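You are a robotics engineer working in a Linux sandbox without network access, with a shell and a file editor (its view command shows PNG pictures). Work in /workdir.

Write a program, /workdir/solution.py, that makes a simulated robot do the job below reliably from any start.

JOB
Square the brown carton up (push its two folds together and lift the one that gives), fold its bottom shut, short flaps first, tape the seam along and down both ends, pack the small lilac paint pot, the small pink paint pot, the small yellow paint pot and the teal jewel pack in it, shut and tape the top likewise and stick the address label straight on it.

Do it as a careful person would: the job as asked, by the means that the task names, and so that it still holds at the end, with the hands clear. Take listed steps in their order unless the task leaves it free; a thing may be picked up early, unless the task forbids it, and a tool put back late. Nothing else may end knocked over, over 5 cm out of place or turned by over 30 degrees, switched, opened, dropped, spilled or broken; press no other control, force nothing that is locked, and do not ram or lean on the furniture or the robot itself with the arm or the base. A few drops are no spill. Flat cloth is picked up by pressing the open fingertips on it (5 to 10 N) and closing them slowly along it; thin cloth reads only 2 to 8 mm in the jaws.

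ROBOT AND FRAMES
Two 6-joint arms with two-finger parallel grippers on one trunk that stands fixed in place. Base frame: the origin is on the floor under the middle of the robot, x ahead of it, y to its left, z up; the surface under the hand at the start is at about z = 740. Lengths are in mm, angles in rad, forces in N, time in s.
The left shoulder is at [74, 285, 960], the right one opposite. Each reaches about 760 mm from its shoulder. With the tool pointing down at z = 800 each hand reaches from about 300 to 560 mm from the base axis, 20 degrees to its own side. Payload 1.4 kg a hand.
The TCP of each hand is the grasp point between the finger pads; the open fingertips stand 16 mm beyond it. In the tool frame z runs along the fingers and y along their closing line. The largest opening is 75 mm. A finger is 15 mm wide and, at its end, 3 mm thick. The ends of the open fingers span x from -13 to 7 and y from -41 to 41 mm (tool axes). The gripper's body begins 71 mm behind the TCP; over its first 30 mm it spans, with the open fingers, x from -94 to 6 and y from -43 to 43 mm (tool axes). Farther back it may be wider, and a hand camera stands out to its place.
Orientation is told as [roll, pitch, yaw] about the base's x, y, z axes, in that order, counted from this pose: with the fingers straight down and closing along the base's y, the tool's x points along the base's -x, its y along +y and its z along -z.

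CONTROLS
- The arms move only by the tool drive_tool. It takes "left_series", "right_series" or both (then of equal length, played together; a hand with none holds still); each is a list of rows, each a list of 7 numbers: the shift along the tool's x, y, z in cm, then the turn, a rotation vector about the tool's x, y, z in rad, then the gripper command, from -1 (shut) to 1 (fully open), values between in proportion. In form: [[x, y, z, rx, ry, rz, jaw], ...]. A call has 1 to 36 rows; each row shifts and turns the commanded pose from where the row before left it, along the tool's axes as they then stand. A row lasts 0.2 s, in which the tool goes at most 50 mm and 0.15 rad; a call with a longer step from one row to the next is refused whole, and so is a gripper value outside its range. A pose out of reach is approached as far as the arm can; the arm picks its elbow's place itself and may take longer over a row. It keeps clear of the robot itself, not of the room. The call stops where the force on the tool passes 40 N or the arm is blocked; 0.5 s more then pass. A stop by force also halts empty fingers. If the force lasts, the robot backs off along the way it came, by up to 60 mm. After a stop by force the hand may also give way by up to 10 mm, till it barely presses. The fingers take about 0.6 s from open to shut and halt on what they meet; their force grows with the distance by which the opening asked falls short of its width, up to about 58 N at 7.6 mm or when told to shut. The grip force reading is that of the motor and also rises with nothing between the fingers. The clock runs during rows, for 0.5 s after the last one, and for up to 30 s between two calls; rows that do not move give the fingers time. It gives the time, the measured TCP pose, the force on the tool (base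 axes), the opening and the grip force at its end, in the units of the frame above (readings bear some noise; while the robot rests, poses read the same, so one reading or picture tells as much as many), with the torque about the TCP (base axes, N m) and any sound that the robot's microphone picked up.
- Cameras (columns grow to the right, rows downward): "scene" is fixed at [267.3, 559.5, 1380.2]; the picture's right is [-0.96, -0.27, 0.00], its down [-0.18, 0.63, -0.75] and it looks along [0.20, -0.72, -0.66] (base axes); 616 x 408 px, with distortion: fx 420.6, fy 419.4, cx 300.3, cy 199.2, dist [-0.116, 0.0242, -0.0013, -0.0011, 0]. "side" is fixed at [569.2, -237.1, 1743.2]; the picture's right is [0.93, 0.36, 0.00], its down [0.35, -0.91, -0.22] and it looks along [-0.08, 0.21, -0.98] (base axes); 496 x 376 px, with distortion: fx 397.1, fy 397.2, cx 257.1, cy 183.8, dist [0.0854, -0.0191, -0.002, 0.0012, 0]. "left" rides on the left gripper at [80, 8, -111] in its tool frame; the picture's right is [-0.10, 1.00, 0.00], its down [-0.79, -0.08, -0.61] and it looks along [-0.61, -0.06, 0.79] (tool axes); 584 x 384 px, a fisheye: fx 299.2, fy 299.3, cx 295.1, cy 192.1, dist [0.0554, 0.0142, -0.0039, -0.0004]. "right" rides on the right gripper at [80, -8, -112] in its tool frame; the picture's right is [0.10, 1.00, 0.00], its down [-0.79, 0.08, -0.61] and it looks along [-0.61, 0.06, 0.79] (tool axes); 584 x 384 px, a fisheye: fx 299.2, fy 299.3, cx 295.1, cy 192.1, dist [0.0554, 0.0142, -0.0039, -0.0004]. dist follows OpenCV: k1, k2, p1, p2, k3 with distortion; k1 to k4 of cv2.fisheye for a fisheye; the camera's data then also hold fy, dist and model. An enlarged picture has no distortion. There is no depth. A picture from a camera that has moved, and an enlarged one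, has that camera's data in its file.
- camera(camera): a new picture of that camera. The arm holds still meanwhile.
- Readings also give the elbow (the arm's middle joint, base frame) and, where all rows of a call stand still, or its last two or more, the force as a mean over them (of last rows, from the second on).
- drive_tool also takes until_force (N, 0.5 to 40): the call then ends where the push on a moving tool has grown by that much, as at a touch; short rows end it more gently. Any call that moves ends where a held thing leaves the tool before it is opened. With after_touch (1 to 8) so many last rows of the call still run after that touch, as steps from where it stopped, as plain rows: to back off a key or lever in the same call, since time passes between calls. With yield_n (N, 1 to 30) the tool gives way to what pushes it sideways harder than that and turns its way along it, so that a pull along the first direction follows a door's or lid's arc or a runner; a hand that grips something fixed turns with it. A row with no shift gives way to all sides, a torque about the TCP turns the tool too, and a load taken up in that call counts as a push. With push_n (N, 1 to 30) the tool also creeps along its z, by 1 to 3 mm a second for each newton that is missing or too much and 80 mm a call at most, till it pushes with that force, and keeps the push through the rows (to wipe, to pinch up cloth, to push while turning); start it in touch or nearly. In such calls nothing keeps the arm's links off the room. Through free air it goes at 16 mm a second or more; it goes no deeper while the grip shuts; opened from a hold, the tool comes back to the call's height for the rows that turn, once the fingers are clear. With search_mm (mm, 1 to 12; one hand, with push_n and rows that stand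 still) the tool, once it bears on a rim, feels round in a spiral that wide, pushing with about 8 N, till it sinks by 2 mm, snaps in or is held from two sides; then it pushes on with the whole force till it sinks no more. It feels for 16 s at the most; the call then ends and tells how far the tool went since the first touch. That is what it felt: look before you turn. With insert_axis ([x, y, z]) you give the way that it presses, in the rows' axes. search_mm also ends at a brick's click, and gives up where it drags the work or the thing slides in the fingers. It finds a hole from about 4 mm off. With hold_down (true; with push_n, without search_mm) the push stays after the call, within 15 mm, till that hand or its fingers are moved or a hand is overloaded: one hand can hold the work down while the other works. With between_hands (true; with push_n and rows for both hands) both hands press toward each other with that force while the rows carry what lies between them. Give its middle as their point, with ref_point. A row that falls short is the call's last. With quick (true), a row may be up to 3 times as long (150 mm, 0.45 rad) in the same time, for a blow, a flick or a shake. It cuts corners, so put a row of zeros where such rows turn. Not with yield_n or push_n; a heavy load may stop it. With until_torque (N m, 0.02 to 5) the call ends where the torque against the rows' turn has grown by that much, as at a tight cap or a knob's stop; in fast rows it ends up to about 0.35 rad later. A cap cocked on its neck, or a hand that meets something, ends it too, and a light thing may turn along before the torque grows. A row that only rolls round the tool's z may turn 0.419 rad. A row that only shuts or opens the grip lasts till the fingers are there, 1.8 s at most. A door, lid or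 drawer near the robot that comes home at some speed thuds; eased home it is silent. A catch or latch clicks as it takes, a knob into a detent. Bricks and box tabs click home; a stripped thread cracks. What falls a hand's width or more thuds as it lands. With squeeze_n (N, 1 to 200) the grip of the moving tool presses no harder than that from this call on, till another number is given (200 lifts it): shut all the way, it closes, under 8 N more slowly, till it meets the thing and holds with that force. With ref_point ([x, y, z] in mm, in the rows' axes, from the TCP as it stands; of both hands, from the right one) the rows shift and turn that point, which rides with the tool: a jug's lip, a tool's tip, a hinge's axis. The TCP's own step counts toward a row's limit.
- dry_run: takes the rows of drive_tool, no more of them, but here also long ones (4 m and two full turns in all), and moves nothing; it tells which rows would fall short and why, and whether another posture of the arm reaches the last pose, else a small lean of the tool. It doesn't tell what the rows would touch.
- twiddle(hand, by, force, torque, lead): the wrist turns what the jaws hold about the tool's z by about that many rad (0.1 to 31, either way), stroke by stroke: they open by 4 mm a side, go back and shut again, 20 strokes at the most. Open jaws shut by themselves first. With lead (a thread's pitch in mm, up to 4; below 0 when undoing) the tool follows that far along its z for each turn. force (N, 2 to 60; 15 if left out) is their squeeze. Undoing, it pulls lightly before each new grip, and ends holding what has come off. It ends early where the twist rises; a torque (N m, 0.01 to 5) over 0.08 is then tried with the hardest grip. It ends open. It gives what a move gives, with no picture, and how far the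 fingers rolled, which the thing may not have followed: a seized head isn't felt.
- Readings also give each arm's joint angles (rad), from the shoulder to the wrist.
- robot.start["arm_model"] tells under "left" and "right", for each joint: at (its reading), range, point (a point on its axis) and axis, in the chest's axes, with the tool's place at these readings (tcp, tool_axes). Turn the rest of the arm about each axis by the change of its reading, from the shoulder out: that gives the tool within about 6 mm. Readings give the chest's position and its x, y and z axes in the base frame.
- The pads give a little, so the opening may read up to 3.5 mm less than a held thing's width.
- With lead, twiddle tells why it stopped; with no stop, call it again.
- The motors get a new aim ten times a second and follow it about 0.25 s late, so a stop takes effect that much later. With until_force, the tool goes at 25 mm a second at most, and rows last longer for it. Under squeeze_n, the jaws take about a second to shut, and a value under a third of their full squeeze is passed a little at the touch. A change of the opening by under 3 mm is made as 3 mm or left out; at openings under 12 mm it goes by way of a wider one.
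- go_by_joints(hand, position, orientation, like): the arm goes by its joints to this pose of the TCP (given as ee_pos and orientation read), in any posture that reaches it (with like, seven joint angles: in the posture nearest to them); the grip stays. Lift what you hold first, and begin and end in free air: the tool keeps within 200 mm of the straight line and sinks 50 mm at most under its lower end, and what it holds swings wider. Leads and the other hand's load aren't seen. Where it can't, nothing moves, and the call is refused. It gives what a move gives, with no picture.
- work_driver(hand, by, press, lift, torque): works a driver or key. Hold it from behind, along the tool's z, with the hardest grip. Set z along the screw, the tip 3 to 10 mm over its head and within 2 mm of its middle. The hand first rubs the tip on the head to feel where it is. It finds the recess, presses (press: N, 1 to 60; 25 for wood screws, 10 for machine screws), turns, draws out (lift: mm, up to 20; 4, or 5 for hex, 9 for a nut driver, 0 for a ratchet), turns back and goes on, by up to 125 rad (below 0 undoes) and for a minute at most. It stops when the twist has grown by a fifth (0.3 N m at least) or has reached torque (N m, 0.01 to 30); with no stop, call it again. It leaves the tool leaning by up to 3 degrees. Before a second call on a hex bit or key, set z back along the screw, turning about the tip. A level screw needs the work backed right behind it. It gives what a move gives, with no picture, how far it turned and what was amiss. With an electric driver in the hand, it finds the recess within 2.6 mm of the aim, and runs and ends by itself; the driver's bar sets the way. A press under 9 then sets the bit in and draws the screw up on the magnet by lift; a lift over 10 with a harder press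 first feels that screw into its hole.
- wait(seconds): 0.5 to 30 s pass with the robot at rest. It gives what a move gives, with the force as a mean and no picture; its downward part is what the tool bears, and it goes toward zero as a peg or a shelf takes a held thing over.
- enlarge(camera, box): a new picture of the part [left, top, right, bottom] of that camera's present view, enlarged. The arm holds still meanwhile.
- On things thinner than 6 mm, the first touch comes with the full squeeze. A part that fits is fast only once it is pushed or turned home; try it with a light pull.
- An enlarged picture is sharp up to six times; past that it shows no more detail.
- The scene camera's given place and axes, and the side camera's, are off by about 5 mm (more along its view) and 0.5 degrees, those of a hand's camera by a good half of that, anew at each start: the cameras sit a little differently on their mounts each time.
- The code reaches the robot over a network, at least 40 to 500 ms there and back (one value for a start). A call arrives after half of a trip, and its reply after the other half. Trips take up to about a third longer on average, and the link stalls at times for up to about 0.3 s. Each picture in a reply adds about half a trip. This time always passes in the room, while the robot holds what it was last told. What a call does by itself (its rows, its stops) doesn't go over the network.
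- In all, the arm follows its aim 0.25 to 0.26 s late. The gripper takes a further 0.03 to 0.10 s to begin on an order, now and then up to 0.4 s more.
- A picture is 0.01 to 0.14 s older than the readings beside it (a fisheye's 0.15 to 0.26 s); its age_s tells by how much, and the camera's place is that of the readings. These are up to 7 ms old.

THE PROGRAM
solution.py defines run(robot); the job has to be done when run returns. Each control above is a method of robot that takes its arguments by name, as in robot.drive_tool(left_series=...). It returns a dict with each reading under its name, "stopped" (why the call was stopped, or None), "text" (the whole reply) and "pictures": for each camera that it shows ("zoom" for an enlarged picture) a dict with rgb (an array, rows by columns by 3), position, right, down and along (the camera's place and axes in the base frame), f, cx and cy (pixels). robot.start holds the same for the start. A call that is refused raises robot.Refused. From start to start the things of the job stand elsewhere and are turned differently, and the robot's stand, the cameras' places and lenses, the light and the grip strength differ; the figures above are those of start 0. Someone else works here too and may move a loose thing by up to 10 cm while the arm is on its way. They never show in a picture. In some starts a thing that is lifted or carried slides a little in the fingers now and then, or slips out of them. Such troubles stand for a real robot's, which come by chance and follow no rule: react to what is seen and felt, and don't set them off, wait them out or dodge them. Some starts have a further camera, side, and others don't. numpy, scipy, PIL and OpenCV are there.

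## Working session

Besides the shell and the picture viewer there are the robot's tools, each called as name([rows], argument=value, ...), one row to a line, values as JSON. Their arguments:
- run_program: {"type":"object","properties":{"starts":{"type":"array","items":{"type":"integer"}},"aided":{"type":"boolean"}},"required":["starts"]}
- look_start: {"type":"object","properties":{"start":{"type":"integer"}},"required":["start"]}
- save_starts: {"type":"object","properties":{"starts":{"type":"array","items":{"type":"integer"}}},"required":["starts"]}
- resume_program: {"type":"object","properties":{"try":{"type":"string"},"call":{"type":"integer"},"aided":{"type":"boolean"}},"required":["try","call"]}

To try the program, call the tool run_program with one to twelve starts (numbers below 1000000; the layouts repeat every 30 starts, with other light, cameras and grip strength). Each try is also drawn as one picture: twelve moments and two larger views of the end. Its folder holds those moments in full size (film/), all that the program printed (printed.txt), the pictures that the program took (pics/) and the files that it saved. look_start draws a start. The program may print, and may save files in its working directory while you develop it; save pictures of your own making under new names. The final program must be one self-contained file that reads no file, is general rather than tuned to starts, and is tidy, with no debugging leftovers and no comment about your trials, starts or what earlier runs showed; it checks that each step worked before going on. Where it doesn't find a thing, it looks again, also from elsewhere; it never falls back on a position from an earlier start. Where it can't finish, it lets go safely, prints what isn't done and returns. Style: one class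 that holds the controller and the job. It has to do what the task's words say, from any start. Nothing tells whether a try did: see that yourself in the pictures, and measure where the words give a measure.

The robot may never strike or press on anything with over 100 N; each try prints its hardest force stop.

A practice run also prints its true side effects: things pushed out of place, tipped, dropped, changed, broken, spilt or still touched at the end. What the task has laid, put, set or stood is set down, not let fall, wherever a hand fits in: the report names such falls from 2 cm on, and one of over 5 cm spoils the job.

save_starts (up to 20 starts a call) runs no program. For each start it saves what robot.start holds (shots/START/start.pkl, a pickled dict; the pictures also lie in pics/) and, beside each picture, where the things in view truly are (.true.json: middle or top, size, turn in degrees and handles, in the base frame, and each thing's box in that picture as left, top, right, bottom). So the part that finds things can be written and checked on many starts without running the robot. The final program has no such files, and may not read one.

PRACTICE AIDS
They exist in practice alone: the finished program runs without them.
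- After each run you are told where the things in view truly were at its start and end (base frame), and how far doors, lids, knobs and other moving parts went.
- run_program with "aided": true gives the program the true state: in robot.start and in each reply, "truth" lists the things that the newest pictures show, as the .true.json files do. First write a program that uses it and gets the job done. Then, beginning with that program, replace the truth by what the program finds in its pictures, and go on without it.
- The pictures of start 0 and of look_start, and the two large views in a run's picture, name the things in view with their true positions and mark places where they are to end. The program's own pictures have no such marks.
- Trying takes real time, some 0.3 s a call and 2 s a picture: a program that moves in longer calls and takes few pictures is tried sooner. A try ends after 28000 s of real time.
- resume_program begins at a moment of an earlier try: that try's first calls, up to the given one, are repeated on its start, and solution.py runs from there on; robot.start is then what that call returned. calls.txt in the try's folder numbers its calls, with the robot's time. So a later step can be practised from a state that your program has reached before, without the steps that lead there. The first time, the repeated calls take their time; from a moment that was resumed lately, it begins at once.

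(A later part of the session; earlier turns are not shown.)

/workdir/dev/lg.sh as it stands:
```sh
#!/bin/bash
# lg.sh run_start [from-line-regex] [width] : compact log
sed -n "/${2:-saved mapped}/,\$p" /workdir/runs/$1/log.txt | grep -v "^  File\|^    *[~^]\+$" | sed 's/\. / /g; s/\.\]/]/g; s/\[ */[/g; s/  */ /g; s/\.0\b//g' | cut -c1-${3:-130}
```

```bash
cd /workdir; dev/lg.sh 077_start24 "saved flip" 140 | grep -v "T:\|leg [13]" | head -75
```

```text
== saved flip at call 370 t 620.1
#370 t620 > pack
#370 t620 >> choose_station carton (380 -40 50°) 0 70
 station (355 -15 50°) 14
#370 t620 >> bring (355 -15 50°)
#376 saw carton (444 39 29°) [843 88 2 -2 1 2] m0.65 err [-1.3 3.5] 1.4°
#380 leg 2 l err [4 1 1] F [-8 8 1] w0 r err [1 -2 -0] F [9 -5 0] w0 
#384 leg 4 l err [-4 1 -3] F [4 -2 -2] w0 r err [1 -1 4] F [-7 -1 0] w0 
#389 saw carton (352 -19 52°) [843 88 1 -2 0 -2] m0.66 err [0.4 8 ] -1.3°
#389 t641 >> choose_station carton (380 -40 50°) 0 110
 station (352 -19 52°) 14
#389 t641 >> put_in lilac pot
#389 t641 >>> take lilac pot
#394 saw lilac pot (310 -321 -0°) m0.98 err [-1.6 0.2] 
#398 saw lilac pot (312 -320 -0°) m0.93 err [-0.4 0.8] 
#402 leg 2 r err [-8 1 -2] F [-0 -0 2] w64 
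#405 t662 >>> convey lilac pot
#413 saw carton (353 -21 53°) [843 87 3 1 -1 -1] m0.64 err [0.8 6 ] -0.3°
#418 note: None the right forearm leant on something, up to 8 N
#418 leg 2 r err [16 16 15] F [0 0 4] w44 
#420 note: 'stopped in row 2 (right hand): the arm was blocked (forearm on something outside); the commanded pose is now the measured one' t
#424 t686 >> choose_station carton (380 -40 50°) 0 70
 station (353 -21 53°) 14
#424 t686 >> put_in yellow pot
#424 t686 >>> relocate yellow pot
#424 t686 >>>> take yellow pot 0
#429 saw yellow pot (295 -183 -11°) m0.80 err [-1.8 1.5] 
#434 saw yellow pot (294 -184 -11°) m0.83 err [-2.7 1.1] 
#437 leg 2 r err [-5 1 -2] F [0 -1 2] w66 
#440 note: 'stopped in row 5 (right hand): the held thing left the tool; the commanded pose is now the measured one' stopped in row 5 (right
#446 saw yellow pot (282 -180 -11°) m0.79 err [-1.5 1.3] 
#451 saw yellow pot (282 -180 -11°) m0.83 err [-1.8 1.1] 
#455 leg 2 r err [-9 -4 -3] F [-2 -1 8] w66 
#458 t724 >>>> convey yellow pot
#463 leg 2 r err [4 -2 1] F [-0 -1 4] w44 
#465 t733 >>> take yellow pot
#470 saw yellow pot (367 -262 -32°) m0.85 err [-0.8 1 ] 
#475 saw yellow pot (367 -262 -32°) m0.85 err [-0.7 0.6] 
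#479 leg 2 r err [-3 1 -1] F [1 -1 3] w64 
#482 t749 >>> convey yellow pot
#490 saw carton (350 -13 50°) [843 87 2 0 -1 -0] m0.62 err [1.2 5 ] 0.6°
#495 saw carton (349 -12 49°) [843 86 1 0 -1 -0] m0.63 err [0.1 6 ] 0.4°
#500 leg 2 r err [7 10 28] F [-0 -3 13] w44 
#506 t775 >> choose_station carton (380 -40 50°) 0 70
 station (349 -12 49°) 14
#506 t775 >> put_in jewel pack
#506 t775 >>> take jewel pack
#510 saw jewel pack (376 -410 24°) m0.81 err [-0.5 1 ] -1.9°
#514 saw jewel pack (377 -409 26°) m0.85 err [0.3 2 ] -0.2°
#518 leg 2 r err [-4 1 1] F [1 0 1] w63 
#521 t794 >>> convey jewel pack
#529 saw carton (358 -9 52°) [843 86 2 1 -1 -2] m0.66 err [0.4 4.1] -0.5°
#534 saw carton (359 -7 52°) [843 87 1 2 -0 -4] m0.65 err [1.2 6.3] -0.5°
#538 leg 2 r err [-2 1 -1] F [0 0 2] w44 
#544 t822 >> choose_station carton (380 -40 50°) 0 70
 station (359 -7 52°) 14
#544 t822 >> put_in pink pot
#544 t822 >>> take pink pot
#549 saw pink pot (467 -314 -4°) m0.83 err [-1.8 1 ] 
#554 saw pink pot (467 -314 -4°) m0.83 err [-1.6 1.2] 
#558 leg 2 r err [-2 0 1] F [0 -0 2] w63 
#561 t840 >>> convey pink pot
#569 saw carton (359 -6 52°) [843 88 1 -0 -1 -4] m0.71 err [0.8 6.2] -0.1°
#574 note: None the right forearm leant on something, up to 5 N
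#574 leg 2 r err [2 1 14] F [2 2 5] w44 
#576 note: None the right forearm leant on something, up to 8 N
#577 note: None the right forearm leant on something, up to 9 N
#578 note: None the right forearm leant on something, up to 9 N
== saved pack at call 580 t 864
#580 t864 > fold_shorts
#580 t864 >> choose_station carton (400 20 90°) 0 70
 station (400 20 90°) 14
#580 t864 >> bring (400 20 90°)
#587 saw carton (360 -6 52°) [843 90 2 -2 -4 -2] m0.73 err [2.3 5.5] 0.2°
#591 leg 2 l err [-0 2 -3] F [7 7 -1] w0 r err [1 -1 2] F [-7 -12 5] w0 
```

```bash
cd /workdir && dev/lg.sh 077_start5 "saved flip" 230 | grep -v "T:" | tail -16; echo; dev/lg.sh 077_start7 "saved longs2" 230 | grep -v "T:" | tail -14; echo; dev/lg.sh 077_start4 "saved mapped" 130 | grep "station\|saw blank\|>\|Trouble" | tail -22
```

```text
#482 leg 2 r err [0 0 0] F [2 1 7] w63 stopped in row 4 (right hand): the force on the tool passed its limit at 43 N (the readings are from after the stop); the commanded pose is now the measured one
#485 leg 0 r err [2 -0 -2] F [-1 -1 -2] w64 
#489 saw jewel pack (260 -408 -1°) m0.81 err [3.7 0.3] 0.4°
#493 saw jewel pack (262 -408 -1°) m0.77 err [5.9 0.4] 0.2°
#494 leg 1 r err [-11 3 -2] F [1 1 3] w63 
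#497 leg 2 r err [-11 -9 10] F [-0 -2 5] w63 
#501 leg 0 r err [4 5 -4] F [-0 -1 -2] w64 
#502 note: None right hand out of reach, approached as far as the arm can: row 6 (row 6: the arm would meet the robot's body; short by 7 mm and 0.105 rad)
#504 note: None right hand out of reach, approached as far as the arm can: row 1 (row 1: the arm would meet the robot's body; short by 7 mm and 0.087 rad)
#506 note: None right hand out of reach, approached as far as the arm can: row 1 (row 1: the arm would meet the robot's body; short by 7 mm and 0.07 rad)
 try: r = f(s, *a, **k)
 self.watch('right', self.middle(name), 230)
 return self.travel(hold=4, **{hand: ways[-1]})
 raise Trouble(f'the {hand} arm is held up on its way')
<run_path>.Trouble: the right arm is held up on its way


#678 saw tape gun (419 415 69°) m0.74 err [-8.6 2.9] 0.4°
#679 leg 1 l err [-11 -0 -4] F [0 -0 2] w55 
#683 leg 2 l err [-7 0 -5] F [-1 -2 2] w55 
#687 t1117 >> tape_seam
#691 grip [-198 34.3 759.1] turned [0.1 3.2 -0.7] centre err [-4.5 0.7 1.7]
#693 note: None right hand out of reach, approached as far as the arm can: row 16 (row 16: the arm would meet the other arm; short by 16 mm and 0.052 rad)
#695 note: None right hand out of reach, approached as far as the arm can: row 1 (row 1: the arm would meet the other arm; short by 17 mm and 0.07 rad)
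#697 note: None right hand out of reach, approached as far as the arm can: row 1 (row 1: the arm would meet the other arm; short by 16 mm and 0.07 rad)
 try: r = f(s, *a, **k)
 plan, place = self.approach('carton', self.taping(0)), self.places['carton']
 self.travel(hold=4, **{h: legs[0][0] for h, legs in plan.items()})
 raise Trouble(f'the {hand} arm is held up on its way')
<run_path>.Trouble: the right arm is held up on its way


#70 saw blank (418 130 133°) [2] m0.95 err [-4 0.1] -0.9°
#70 t124 > choose_station blank (400 120 118°) 0 110
 station (400 120 118°) 10
#70 t124 > slide_blank (400 120 118°)
#76 saw blank (418 130 134°) [1] m0.94 err [-3.8 0.2] -0.4°
#80 t140 >> inspect blank
#86 saw blank (405 121 120°) [2] m0.93 err [-4.1 1 ] -0.5°
#86 t145 > choose_station blank (400 120 118°) 0 160
 station (405 121 120°) 9
#86 t145 > choose_station blank (400 120 118°) 0 70
 station (405 121 120°) 9
#86 t145 > open_blank 25
#92 saw blank (405 120 121°) [2] m0.90 err [-4.1 -0.2] 0.2°
#103 t173 >> inspect blank
#109 saw blank (388 138 121°) [2] m0.92 err [-3.7 1.1] -0.1°
#109 t180 > open_blank 25
#115 saw blank (388 137 121°) [2] m0.89 err [-3.7 0.2] -0°
#126 t208 >> inspect blank
#132 saw blank (383 154 120°) [22] m0.93 err [-3 -0.4] -0.3°
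#132 t214 > open_blank 85
 raise Trouble(f'the {h} hand cannot get at the {name}')
<run_path>.Trouble: the left hand cannot get at the blank
```

```bash
cd /workdir; wc -l src/*.py dev/tail.py; ls x; ls | head -50
```

```text
   267 src/a_math.py
    76 src/b_const.py
   301 src/b_see.py
   252 src/c_motion.py
   190 src/d_calib.py
   121 src/e_find.py
   103 src/f_plan.py
   165 src/g_goods.py
   138 src/h_erect.py
   129 src/i_fold.py
   242 src/j_tape.py
   103 src/k_pack.py
    66 src/l_label.py
   169 dev/tail.py
  2322 total
cal.py
e1.py
e2.py
e3.py
e4.py
flip1.py
flip2.py
flip3.py
gun1.py
gun2.py
gun3.py
gun4.py
gunlib.py
lab0.py
lab1.py
lab2.py
long.py
long2.py
probe.py
probe2.py
tape1.py
tape2.py
tape3.py
__pycache__
build.sh
dev
log.txt
pics
runs
shots
solution.py
src
start0
v
x
```

```bash
cd /workdir; cat src/a_math.py src/b_const.py src/c_motion.py
```

```text
"""Erects, tapes, packs and labels a slotted carton with two soft six-joint arms.

Lengths are in mm, forces in N; angles are in rad unless they go through deg(), turn() or aim().
Poses are (position, rotation) pairs in the true base frame: the arms' joint offsets and flex are
measured with the hand cameras at the start and are taken out in the motion layer.
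"""
import contextlib
import functools
import itertools
import math
from collections import namedtuple

import cv2
import numpy as np
from scipy import ndimage, optimize, sparse, spatial
from scipy.spatial.transform import Rotation

# ---------------------------------------------------------------- geometry

deg = math.radians


def vec(*v):
    return np.array(v if len(v) > 1 else v[0], float)


def norm(v):
    return np.linalg.norm(v, axis=-1)


def unit(v):
    return vec(v) / norm(vec(v))[..., None]


def rot(v):
    return Rotation.from_rotvec(vec(v)).as_matrix()


def rot_vector(R):
    return Rotation.from_matrix(R).as_rotvec()


def turn(axis, degrees):
    """Rotation about the x, y or z axis."""
    c, s = math.cos(deg(degrees)), math.sin(deg(degrees))
    return vec({'x': [[1, 0, 0], [0, c, -s], [0, s, c]], 'y': [[c, 0, s], [0, 1, 0], [-s, 0, c]],
                'z': [[c, -s, 0], [s, c, 0], [0, 0, 1]]}[axis])


def heading(degrees):
    return vec(math.cos(deg(degrees)), math.sin(deg(degrees)), 0)


def bearing(v):
    return math.degrees(math.atan2(v[1], v[0]))


def wrap(degrees, period=360):
    return (degrees + period / 2) % period - period / 2


def skew(v):
    return np.cross(np.eye(3), v[..., None, :])


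UP = vec(0, 0, 1)
FINGERS_DOWN = np.diag([-1., 1, -1])


def aim(azimuth, tilt, roll=0):
    """Tool axes with the fingers tilted from straight down toward the azimuth."""
    return turn('z', azimuth) @ turn('y', -tilt) @ FINGERS_DOWN @ turn('z', roll)


def lean(azimuth, sideways, tilt):
    """Like aim(), with the fingers also leaning to the left of the azimuth."""
    return turn('z', azimuth) @ turn('x', sideways) @ aim(0, tilt)


# ---------------------------------------------------------------- the arms

HANDS = ('left', 'right')
SIDE = {'left': 1, 'right': -1}
BASE = {h: vec(60, 300 * SIDE[h], 960) for h in HANDS}
Q_MIN = vec(-2.583, -1.536, 0.035, -1.536, 0.035, -2.059)
Q_MAX = vec(3.019, 2.059, 3.054, 1.536, 3.107, 2.059)
GAIN = vec(80, 80, 80, 10, 10, 10)                      # servo stiffness, N m / rad
FRICTION = vec(.007, .016, .018, .015, .012, .009)      # rad by which a joint trails its aim
FLEX = np.radians([.03, .03, .03, .3, .3, .3])          # rad / N m that the readings miss
PLAY = deg(.22)                                         # backlash, taken up by the load
LINK_TO_TOOL = vec([[0, 0, 1], [0, 1, 0], [-1, 0, 0]])
Chain = namedtuple('Chain', 'p R origins axes')
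Way = namedtuple('Way', 'p R jaw force cargo', defaults=[None] * 5)


def chain(hand, q):
    """Forward kinematics: the tool pose, and a point and the axis of each joint."""
    s, d = -SIDE[hand], np.degrees(q)
    base = BASE[hand]
    R1 = turn('z', s * d[0])
    shoulder = base + R1 @ vec(20, 0, 0)
    elbow = shoulder + R1 @ turn('y', d[1]) @ vec(0, 0, 264)
    wrist = elbow + R1 @ turn('y', d[1] + d[2] - 90) @ vec(245, 0, 60)
    R4 = R1 @ turn('y', d[1] + d[2] + d[3] - 90)
    swivel = wrist + R4 @ vec(74, 0, 0)
    R6 = R4 @ turn('z', s * (90 - d[4])) @ turn('x', s * d[5])
    return Chain(swivel + R6 @ vec(166.3, 0, -44), R6 @ LINK_TO_TOOL,
                 vec(base, shoulder, elbow, wrist, swivel, swivel),
                 vec(s * UP, R1[:, 1], R1[:, 1], R1[:, 1], -s * R4[:, 2], s * R6[:, 0]))


def inverse(hand, p, R):
    """Inverse kinematics: the joints and their margin to the limits (negative if out of reach)."""
    s = -SIDE[hand]
    w = p + R @ vec(-44, 0, -166.3) - BASE[hand]
    yaw = math.atan2(w[1], w[0])
    M = turn('z', -math.degrees(yaw)) @ R @ LINK_TO_TOOL.T
    pitch = math.atan2(-M[2, 0], M[0, 0])
    pitch += 2 * math.pi * (pitch < -math.pi / 2)
    x, z = math.hypot(w[0], w[1]) - 20 - 74 * math.cos(pitch), w[2] + 74 * math.sin(pitch)
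    span, upper, fore = math.hypot(x, z), 264, math.hypot(245, 60)
    lean = math.atan2(x, z) - math.acos(min(1, (upper ** 2 + span ** 2 - fore ** 2) / (2 * upper * span)))
    droop = math.atan2(upper * math.cos(lean) - z, x - upper * math.sin(lean)) + math.atan2(60, 245)
    q = vec(s * yaw, lean, droop - lean + math.pi / 2, pitch - droop,
            math.pi / 2 - s * math.asin(max(-1, min(1, M[1, 0]))), s * math.atan2(-M[1, 2], M[1, 1]))
    return q, min((q - Q_MIN).min(), (Q_MAX - q).min(), (upper + fore - span) / 100)


def joint_torque(c, point, force, joints=6):
    """Torques (N m) with which the first joints exert a force at a point."""
    return (c.axes * np.cross(point - c.origins, force)).sum(1) / 1000 * (np.arange(6) < joints)


def own_weight(c):
    o = c.origins
    masses = (((o[1] + o[2]) / 2, 14.4, 2), ((o[2] + o[3]) / 2, 9.6, 3), (o[4], 8.5, 4),
              (c.p + c.R @ vec(-27, 0, -98), 8.3, 6))
    return sum(joint_torque(c, point, weight * UP, joints) for point, weight, joints in masses)


def beads(radius, *corners, gap=18):
    """Spheres (x, y, z, radius) strung along a line through the corners."""
    points = np.vstack([np.linspace(a, b, 2 + int(norm(vec(b) - vec(a)) / gap))[:-1]
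                        for a, b in zip(corners, corners[1:])] + [corners[-1]])
    return np.c_[points, np.full(len(points), radius)]


FINGER = np.vstack([beads(1, (6, 1.5, 15), (6, 8, -10), (6, 29, -50), (-50, 29, -50), (-3, 1.5, 15)),
                    beads(1, (-3, 1.5, 15), (-50, 1.5, -35), (-94, 1.5, -49), (-94, 14, -55))])
PALM = np.vstack([beads(12, (-5, 34, -74), (-83, 34, -74), (-83, -34, -74), (-5, -34, -74), (-5, 34, -74)),
                  beads(15, (-80, 0, -74), (-80, 0, -102)), beads(30, (-46, 0, -100), (-46, 0, -175), gap=30),
                  beads(6, (0, 0, -122), (70, 0, -122), gap=10), beads(16, (86, -6, -123), (86, 6, -123))])


def gripper(jaw, cargo=None):
    """Spheres that cover a hand with what it holds, in tool axes."""
    finger = FINGER + vec(0, jaw / 2, 0, 0)
    return np.vstack([finger, finger * vec(1, -1, 1, 1), PALM] + ([] if cargo is None else [cargo]))


def body(c, jaw, cargo=None):
    """Spheres that cover an arm from the elbow on."""
    hand = gripper(jaw, cargo)
    o, axis = c.origins, np.cross(c.origins[4] - c.origins[3], c.axes[3]) / 74
    share = np.linspace(0, 1, 8)[:, None]
    arm = np.vstack([o[2] + (o[3] - o[2]) * share, (o[3] + o[4]) / 2 + axis * 20, o[4], o[4] + axis * 55])
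    return np.vstack([np.c_[c.p + hand[:, :3] @ c.R.T, hand[:, 3]], np.c_[arm, np.full(len(arm), 38)]])


Block = namedtuple('Block', 'centre R half')


def block(origin, R, low, high):
    return Block(origin + R @ (vec(low) + vec(high)) / 2, R, (vec(high) - vec(low)) / 2)


def clearance(spheres, thing):
    """How far each sphere keeps off a block."""
    beyond = abs((spheres[..., :3] - thing.centre) @ thing.R) - thing.half
    return norm(np.maximum(beyond, 0)) + np.minimum(beyond.max(-1), 0) - spheres[..., 3]


def room(spheres, blocks):
    """How far some spheres keep off each of some blocks."""
    if not blocks or not len(spheres):
        return np.full(len(blocks), math.inf)
    centre, R, half = (np.array(part) for part in zip(*blocks))
    beyond = abs((spheres[:, :3] - centre[:, None]) @ R) - half[:, None]
    outside = np.maximum(beyond, 0)
    return (np.sqrt((outside * outside).sum(-1)) + np.minimum(beyond.max(-1), 0) - spheres[:, 3]).min(1)


def shell(blocks):
    """Points, as spheres without a radius, all round some blocks."""
    rings = [(b, [(x, y, z) * b.half for x, y in ((1, 1), (1, -1), (-1, -1), (-1, 1), (1, 1))])
             for b in blocks for z in (-.9, 0, 1)]
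    return np.vstack([np.c_[b.centre + ring[:, :3] @ b.R.T, ring[:, 3]]
                      for b, corners in rings for ring in [beads(0, *corners, gap=25)]])


# ---------------------------------------------------------------- pictures

TABLE = 740.0


View = namedtuple('View', 'name rgb at R f centre dist fisheye tint', defaults=[None])


def make_view(name, pic):
    return View(name, pic['rgb'], vec(pic['position']), np.c_[pic['right'], pic['down'], pic['along']],
                vec(pic['f'], pic.get('fy', pic['f'])), vec(pic['cx'], pic['cy']),
                vec(pic.get('dist', np.zeros(5))), pic.get('model') == 'fisheye')


def distort(d, xy):
    x, y = xy[..., 0], xy[..., 1]
    r2 = np.minimum(x * x + y * y, 2)
    k = 1 + r2 * (d[0] + r2 * (d[1] + r2 * d[4]))
    return np.stack([x * k + 2 * d[2] * x * y + d[3] * (r2 + 2 * x * x),
                     y * k + d[2] * (r2 + 2 * y * y) + 2 * d[3] * x * y], -1)


def bulge(d, angle):
    a2 = np.minimum(angle * angle, 2.5)
    return 1 + a2 * (d[0] + a2 * (d[1] + a2 * (d[2] + a2 * d[3])))


def project(view, points):
    """Pixels of points (any leading shape)."""
    v = (vec(points) - view.at) @ view.R
    if view.fisheye:
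        r = norm(v[..., :2]) + 1e-9
        angle = np.arctan2(r, v[..., 2])
        xy = v[..., :2] * (angle * bulge(view.dist, angle) / r)[..., None]
    else:
        xy = distort(view.dist, np.clip(v[..., :2] / np.maximum(v[..., 2:], 1), -3, 3))
    return view.centre + view.f * xy


def sight(view, pixels):
    """Unit rays of pixels in the camera's axes."""
    xy = (vec(pixels) - view.centre) / view.f
    if view.fisheye:
        angle = r = norm(xy) + 1e-9
        for _ in range(10):
            angle = r / bulge(view.dist, angle)
        return np.concatenate([xy * (np.sin(angle) / r)[..., None], np.cos(angle)[..., None]], -1)
    plain = xy
    for _ in range(15):
        plain = plain + xy - distort(view.dist, plain)
    return unit(np.concatenate([plain, np.ones_like(plain[..., :1])], -1))


def grid(origin, across, down, width, height):
    """Points of a raster on a plane, as rows by columns by 3."""
    u, v = np.meshgrid(np.arange(int(width)), np.arange(int(height)))
    return origin + u[..., None] * across + v[..., None] * down


def lookup(image, pixels, mode=cv2.INTER_LINEAR):
    return cv2.remap(image, pixels.astype(np.float32), None, mode)


def disc(radius):
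    return cv2.getStructuringElement(cv2.MORPH_ELLIPSE, (2 * radius + 1,) * 2)


# ---------------------------------------------------------------- hands and things

GOODS = ('lilac pot', 'pink pot', 'yellow pot', 'jewel pack')
OPEN = 75.0
FINGERTIPS = vec([7, -38.5, 15.3], [7, 38.5, 15.3])     # as a hand camera sees the open ones
TIP_CORNERS = vec([(x, y, 16) for x in (-4, 7) for y in (-2.5, 2.5)])
CHEST = block(np.zeros(3), np.eye(3), (-200, -440, 780), (168, 440, 865))
SHOULDER = {h: block(BASE[h], np.eye(3), (-52, -52, -100), (52, 52, 70)) for h in HANDS}
PARK = {h: Way(vec(215, 385 * SIDE[h], 1020), aim(0, 12)) for h in HANDS}
SURVEY = {
    'left': [[.43, .52, 1.35, .71, 2.29, -.28], [.65, -.37, 2.29, .6, 2.1, -1.39],
             [.18, .41, 2.66, -1.34, 1.64, -1.84], [-.17, -.12, 1.73, 1.08, 1.18, .99],
             [.74, -.3, 2.6, .19, 2.13, 1.3], [-.15, .57, 2.24, -.96, .66, 1.5],
             [-.41, -.43, 2.53, .67, .66, -.94], [-.28, .81, 1.29, .96, .31, -.84]],
    'right': [[-.17, .23, 2.06, .7, .53, .36], [.07, .01, 2.75, -.88, .53, 1.69],
              [.59, -.4, 2.08, .74, 1.48, 1.54], [0, 1, .95, 1.09, .37, .18],
              [-.43, -.14, 2.86, -.68, .49, -1.89], [.83, -.01, 2.78, -.66, 2.13, -1.55],
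              [-.12, -.2, 1.81, 1.11, 1.12, -1.8], [.4, .47, 1.1, .95, 1.68, -.52]]}
# Spread of the errors: shift and turn of a fixed camera or an arm's base; for an arm also its
# joint offsets and the shift and turn of its camera.
HAND_SPREAD = vec([6] * 3 + [.008, .008, .002] + [.015] * 3 + [.04] * 3 + [3] * 3 + [.005] * 3)
FIXED_SPREAD = vec([7] * 3 + [.009] * 3)


WORK = vec(400, 20)                                     # where both arms work best
PACKING = vec(380, -40)                                 # where the right hand gets upright into the carton
STILL = np.zeros(3)
NOTHING = np.zeros((0, 4))
SLACK = 8                                               # by which the blank slides up to the left fingertip
AMPLE = 14                                              # mm of room that are enough for any move


def tip_at(point, R, force=STILL, jaw=0):
    return Way(vec(point) - 16 * R[:, 2], R, jaw, vec(force))


def touch(point, R, toward, force=STILL, jaw=0):
    """The way whose fingertip bears on a face at the point, coming at it along toward."""
    weight = np.exp(TIP_CORNERS @ (toward @ R) / 1.5)
    return Way(vec(point) - R @ (weight @ TIP_CORNERS / weight.sum()), R, jaw, vec(force))


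def shifted(way, shift, **changes):
    return way._replace(p=way.p + shift, **changes)


def carried(place, ways):
    """Ways given in a thing's frame, in the base frame."""
    G = turn('z', place.yaw)
    return [way._replace(p=place.at + G @ way.p, R=G @ way.R, force=G @ way.force) for way in ways]


def towed(way, start, end, drag=0):
    """Ways that take a hand along with a thing from one place to another, in the frame of the first."""
    shift, swing = (end.at - start.at) @ turn('z', start.yaw), end.yaw - start.yaw
    ways = [carried(Place(shift * share, swing * share), [way])[0] for share in np.linspace(0, 1, 5)]
    return [w._replace(force=w.force + drag * unit(ways[-1].p - way.p + 1e-6)) for w in ways]


def hinged(inward, angle):
    """For a flap folded inward by an angle: the direction from its hinge to its edge, and that of folding on."""
    sin, cos = math.sin(deg(angle)), math.cos(deg(angle))
    return inward * sin + UP * cos, inward * cos - UP * sin


def beside(R, out):
    """Whether a shut hand with its fingertip on a wall keeps clear of that wall."""
    spheres = gripper(0)
    points = (spheres[:, :3] - 16 * UP) @ R.T
    return (points @ out - spheres[:, 3] + 7 > .12 * norm(points)).all()


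class Trouble(Exception):
    """A step cannot be done."""


class Packer:
    """The controller and the job."""

    def __init__(self, robot):
        self.robot = robot
        self.reply = robot.start
        self.fixed = [name for name in robot.start['pictures'] if name not in HANDS]
        self.error = {name: np.zeros(18 if name in HANDS else 6) for name in (*HANDS, *self.fixed)}
        self.mount, self.clear, self.command, self.goal, self.bias = {}, {}, {}, {}, {}
        self.load = dict.fromkeys(HANDS)
        self.contact = dict.fromkeys(HANDS, 10 * UP)
        self.cargo = dict.fromkeys(HANDS)
        self.places, self.things, self.packed, self.heard = {}, {}, {}, ''
        self.gun_grip = GUN_GRIP
        for hand in HANDS:
            p, R = self.reading(hand)
            view = make_view(hand, robot.start['pictures'][hand])
            self.mount[hand] = (view.at - p) @ R, R.T @ view.R
            self.goal[hand] = Way(jaw=OPEN)
            self.adopt(hand)

    # ------------------------------------------------------------ motion

    def call(self, control, **arguments):
        reply = getattr(self.robot, control)(**arguments)
        if 'left_ee_pos' in reply:
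            self.reply = reply
            self.heard += ''.join(line for line in reply['text'].splitlines() if line.startswith('heard'))
        return reply

    def reading(self, hand):
        angles = Rotation.from_euler('xyz', self.reply[hand + '_orientation'])
        return vec(self.reply[hand + '_ee_pos']), angles.as_matrix() @ FINGERS_DOWN

    def width(self, hand):
        return self.reply[hand + '_width']

    def joints(self, hand):
        """The joints as read, and the torques that they bear."""
        q = inverse(hand, *self.reading(hand))[0]
        beyond = inverse(hand, *self.command[hand])[0] - q
        return q, own_weight(chain(hand, q)) + GAIN * (beyond - np.clip(beyond, -FRICTION, FRICTION) * .7)

    @staticmethod
    def deviation(error, torque):
        """True joint angles less those read."""
        return error[6:12] - FLEX * torque - PLAY * np.tanh(torque / GAIN / .01)

    def true_pose(self, hand, joints, error):
        p, R = chain(hand, joints[0] + self.deviation(error, joints[1]))[:2]
        return BASE[hand] + error[:3] + rot(error[3:6]) @ (p - BASE[hand]), rot(error[3:6]) @ R

    def pose(self, hand):
        return self.true_pose(hand, self.joints(hand), self.error[hand])

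    def solve(self, hand, pose):
        """The true joint angles for a pose, and their margin."""
        shift, tilt = self.error[hand][:3], rot(self.error[hand][3:6])
        return inverse(hand, BASE[hand] + (pose[0] - BASE[hand] - shift) @ tilt, tilt.T @ pose[1])

    def adopt(self, hand, known=True):
        """Take the place where a hand stands as its goal; unless it is known to be so, command it first."""
        self.command[hand] = self.reading(hand)
        if not known:
            with contextlib.suppress(self.robot.Refused):
                self.call('go_by_joints', hand=hand, position=self.reply[hand + '_ee_pos'],
                          orientation=self.reply[hand + '_orientation'])
        self.bias[hand] = np.zeros(6)
        self.goal[hand] = Way(*self.pose(hand), self.goal[hand].jaw, np.zeros(3))

    def order(self, hand, q, bias, force):
        """The pose to command so that the arm truly stands at q while it exerts the force."""
        c = chain(hand, q)
        torque = joint_torque(c, c.p + c.R @ self.contact[hand], force)
        if self.load[hand]:
            weight, centre = self.load[hand]
            torque = torque + joint_torque(c, c.p + c.R @ centre, weight * UP)
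        q = q + bias + torque / GAIN - self.deviation(self.error[hand], own_weight(c) + torque)
        return chain(hand, np.clip(q, Q_MIN + .004, Q_MAX - .004))[:2]

    @staticmethod
    def between(hand, a, b, count, by_joints=False):
        """So many even steps from pose a to pose b."""
        shares = np.arange(1, count + 1) / count
        if by_joints:
            qa, qb = inverse(hand, *a[:2])[0], inverse(hand, *b[:2])[0]
            return [chain(hand, qa + (qb - qa) * s)[:2] for s in shares[:-1]] + [tuple(b[:2])]
        w = rot_vector(a[1].T @ b[1])
        return [(a[0] + (b[0] - a[0]) * s, a[1] @ rot(w * s)) for s in shares]

    @staticmethod
    def stride(a, b, step, swing):
        return max(norm(b[0] - a[0]) / step, norm(rot_vector(a[1].T @ b[1])) / swing)

    def move(self, left=None, right=None, step=25, swing=.1, by_joints=False, hold=0, **options):
        """Lead the hands together through their waypoints; returns why they stopped, if they did."""
        routes = {h: w if isinstance(w, list) else [w] for h, w in zip(HANDS, (left, right)) if w is not None}
        paths = {h: [self.goal[h]] for h in routes}
        for i in range(max(map(len, routes.values()))):
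            ends = {h: Way(*(old if new is None else new
                             for new, old in zip(Way(*route[min(i, len(route) - 1)]), paths[h][-1])))
                    for h, route in routes.items()}
            count = max(1, *(math.ceil(norm(ends[h].force - paths[h][-1].force) / 3) for h in routes))
            while True:
                legs = {h: self.between(h, paths[h][-1], ends[h], count, by_joints) for h in routes}
                excess = max(self.stride(a, b, step, swing)
                             for h in routes for a, b in zip([paths[h][-1]] + legs[h], legs[h]))
                if excess <= 1.001:
                    break
                count = max(count + 1, int(count * excess))
            for h in routes:
                forces = np.linspace(paths[h][-1].force, ends[h].force, count + 1)[1:]
                paths[h] += [Way(*pose, ends[h].jaw, force) for pose, force in zip(legs[h], forces)]
        plans = {}
        for h, path in paths.items():
            path += [path[-1]] * hold
            solved = [self.solve(h, way) for way in path]
            if min(margin for _, margin in solved[1:]) < min(solved[0][1], 0) - .06:
                raise Trouble(f'a pose is out of the {h} arm\'s reach')
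            bias, plans[h] = self.bias[h], []
            for (before, _), (q, _), way in zip(solved, solved[1:], path[1:]):
                bias = np.clip(bias + 4 * (q - before), np.minimum(bias, -FRICTION), np.maximum(bias, FRICTION))
                plans[h].append((self.order(h, q, bias, way.force), way, bias))
        return self.play(plans, **options)

    def play(self, plans, **options):
        """Send planned commands as rows, in as many calls as they take."""
        rows, states = {h: [] for h in plans}, {h: [] for h in plans}
        now = dict(self.command)
        for steps in zip(*plans.values()):
            count = 1 + int(max(self.stride(now[h], step[0], 49, .147) for h, step in zip(plans, steps)))
            for h, (command, way, bias) in zip(plans, steps):
                for pose in self.between(h, now[h], command, count):
                    p, R = now[h]
                    rows[h].append(np.r_[(pose[0] - p) @ R / 10, rot_vector(R.T @ pose[1]),
                                         np.clip(2 * way.jaw / OPEN - 1, -1, 1)].tolist())
                    states[h].append((pose, way, bias))
                    now[h] = pose
        for first in range(0, len(rows[h]), 36):
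            reply = self.call('drive_tool', **{h + '_series': rows[h][first:first + 36] for h in plans}, **options)
            for h in plans:
                self.command[h], self.goal[h], self.bias[h] = states[h][first:first + 36][-1]
            known = 'commanded pose is now' in reply['text']
            if reply['stopped'] or known or 'out of reach' in reply['text']:
                for h in plans:
                    self.adopt(h, known)
                return reply['stopped'] or 'ended early'
        return None

    def settle(self, *hands, tolerance=1.5, tries=2):
        """Work off what friction leaves between free hands and their goals."""
        for _ in range(tries):
            plans = {}
            for h in hands:
                way, pose = self.goal[h], self.pose(h)
                if self.stride(pose, way, tolerance, .012) > 1:
                    q, bias = self.solve(h, way)[0], self.bias[h]
                    lack = q - self.solve(h, pose)[0]
                    bias = bias + np.clip(3 * lack, np.minimum(-FRICTION - bias, lack), np.maximum(FRICTION - bias, lack))
                    bias = np.clip(bias, -4 * FRICTION, 4 * FRICTION)
                    plans[h] = [(self.order(h, q, bias, way.force), way, bias)] * 2
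            if not plans:
                return
            self.play(plans)

    def swing_to(self, left=None, right=None, hold=0):
        return self.move(left, right, step=45, swing=.14, by_joints=True, hold=hold)

    def spheres(self, hand, c, way):
        return body(c, self.goal[hand].jaw if way.jaw is None else way.jaw, self.cargo[hand] if way.cargo is None else way.cargo)

    def gaps(self, hand, q, way, ignore=()):
        """Room (mm) that a posture leaves to the table, the robot itself and each thing."""
        other, c = HANDS[hand == 'left'], chain(hand, q)
        own = self.spheres(hand, c, way)
        tips = 'table' in ignore and (own[:, :3] - c.p) @ c.R[:, 2] > -55
        gaps = [(own[:, 2] - own[:, 3] + 28 * tips).min() - TABLE, clearance(own, CHEST).min() + 5,
                clearance(own[:-11], SHOULDER[hand]).min() + 14]
        if other not in ignore:
            theirs = self.spheres(other, chain(other, self.solve(other, self.goal[other])[0]), Way())
            gaps.append((spatial.distance.cdist(own[:, :3], theirs[:, :3]) - own[:, 3:] - theirs[:, 3]).min())
        return np.r_[gaps, room(own, [b for name, blocks in self.things.items() if name not in ignore for b in blocks])]

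    def ease(self, hand, ways, ignore=(), floor=-math.inf):
        """The least room that some poses leave, with 0.01 rad to a joint's limit counted as 1 mm.

        It is not worked out in full once it falls to the floor.
        """
        least, postures = math.inf, []
        for way in ways:
            q, margin = self.solve(hand, way)
            least = min(least, 100 * margin - 100 * (margin < 0))
            postures.append(q)
            if least <= floor:
                return least
        for q, way in zip(postures, ways):
            least = min(least, self.gaps(hand, q, way, ignore).min())
            if least <= floor:
                break
        return least

    def route(self, hand, way):
        """Waypoints that lead a hand to a pose round everything known."""
        now = self.goal[hand]
        wide = Way(jaw=max(now.jaw, way.jaw or 0))
        start, end = self.solve(hand, now)[0], self.solve(hand, way)[0]
        need = np.minimum(22, np.minimum(self.gaps(hand, start, wide), self.gaps(hand, end, wide)) - 3)

        def free(a, b):
            count = 2 + int(abs((b - a) * vec(1, 1, 1, .6, .5, .4)).max() / .03)
            shares = (np.arange(count) * .618 + .5) % 1
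            return all((self.gaps(hand, a + (b - a) * s, wide) >= need).all() for s in shares)

        def pose_of(q):
            return Way(*self.true_pose(hand, (q, np.zeros(6)), np.r_[self.error[hand][:6], np.zeros(6)]), way.jaw)

        if free(start, end):
            return [way]
        rng = np.random.default_rng(0)
        seen = [start], [end]
        for k in range(1500):
            middle = (start, end, (start + end) / 2)[k % 3]
            q = np.clip(middle + rng.normal(size=6) * min(.15 + k / 300, .9) + vec(0, -.2, 0, 0, 0, 0), Q_MIN + .1, Q_MAX - .1)
            if (self.gaps(hand, q, wide) < need).any() or norm(self.solve(hand, pose_of(q))[0] - q) > .1:
                continue
            for side in (0, 1):
                if free(seen[side][0], q):
                    for mate in sorted(seen[1 - side], key=lambda m: norm(m - q) + norm(m - seen[1 - side][0]))[:4]:
                        if free(q, mate):
                            vias = (mate, q) if side else (q, mate)
                            return [pose_of(via) for via in vias if via is not start and via is not end] + [way]
                    seen[side].append(q)
        raise Trouble(f'the {hand} arm finds no way round the things on the table')

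    def travel(self, hold=0, **ways):
        """Take one hand after the other to its pose, first the one whose pose is freer of the other arm."""
        for hand, way in sorted(ways.items(), key=lambda item: -self.gaps(item[0], self.solve(*item)[0], item[1])[3]):
            for _ in range(3):
                if not self.swing_to(**{hand: self.route(hand, way)}, hold=hold):
                    break
            else:
                raise Trouble(f'the {hand} arm is held up on its way')

    def grip(self, hand, jaw, **options):
        return self.move(**{hand: Way(jaw=jaw)}, hold=4, **options)

    def begin(self):
        """Make the commanded poses known, then clear the table's view."""
        for h in HANDS:
            self.adopt(h, False)
        self.swing_to(**PARK)
```

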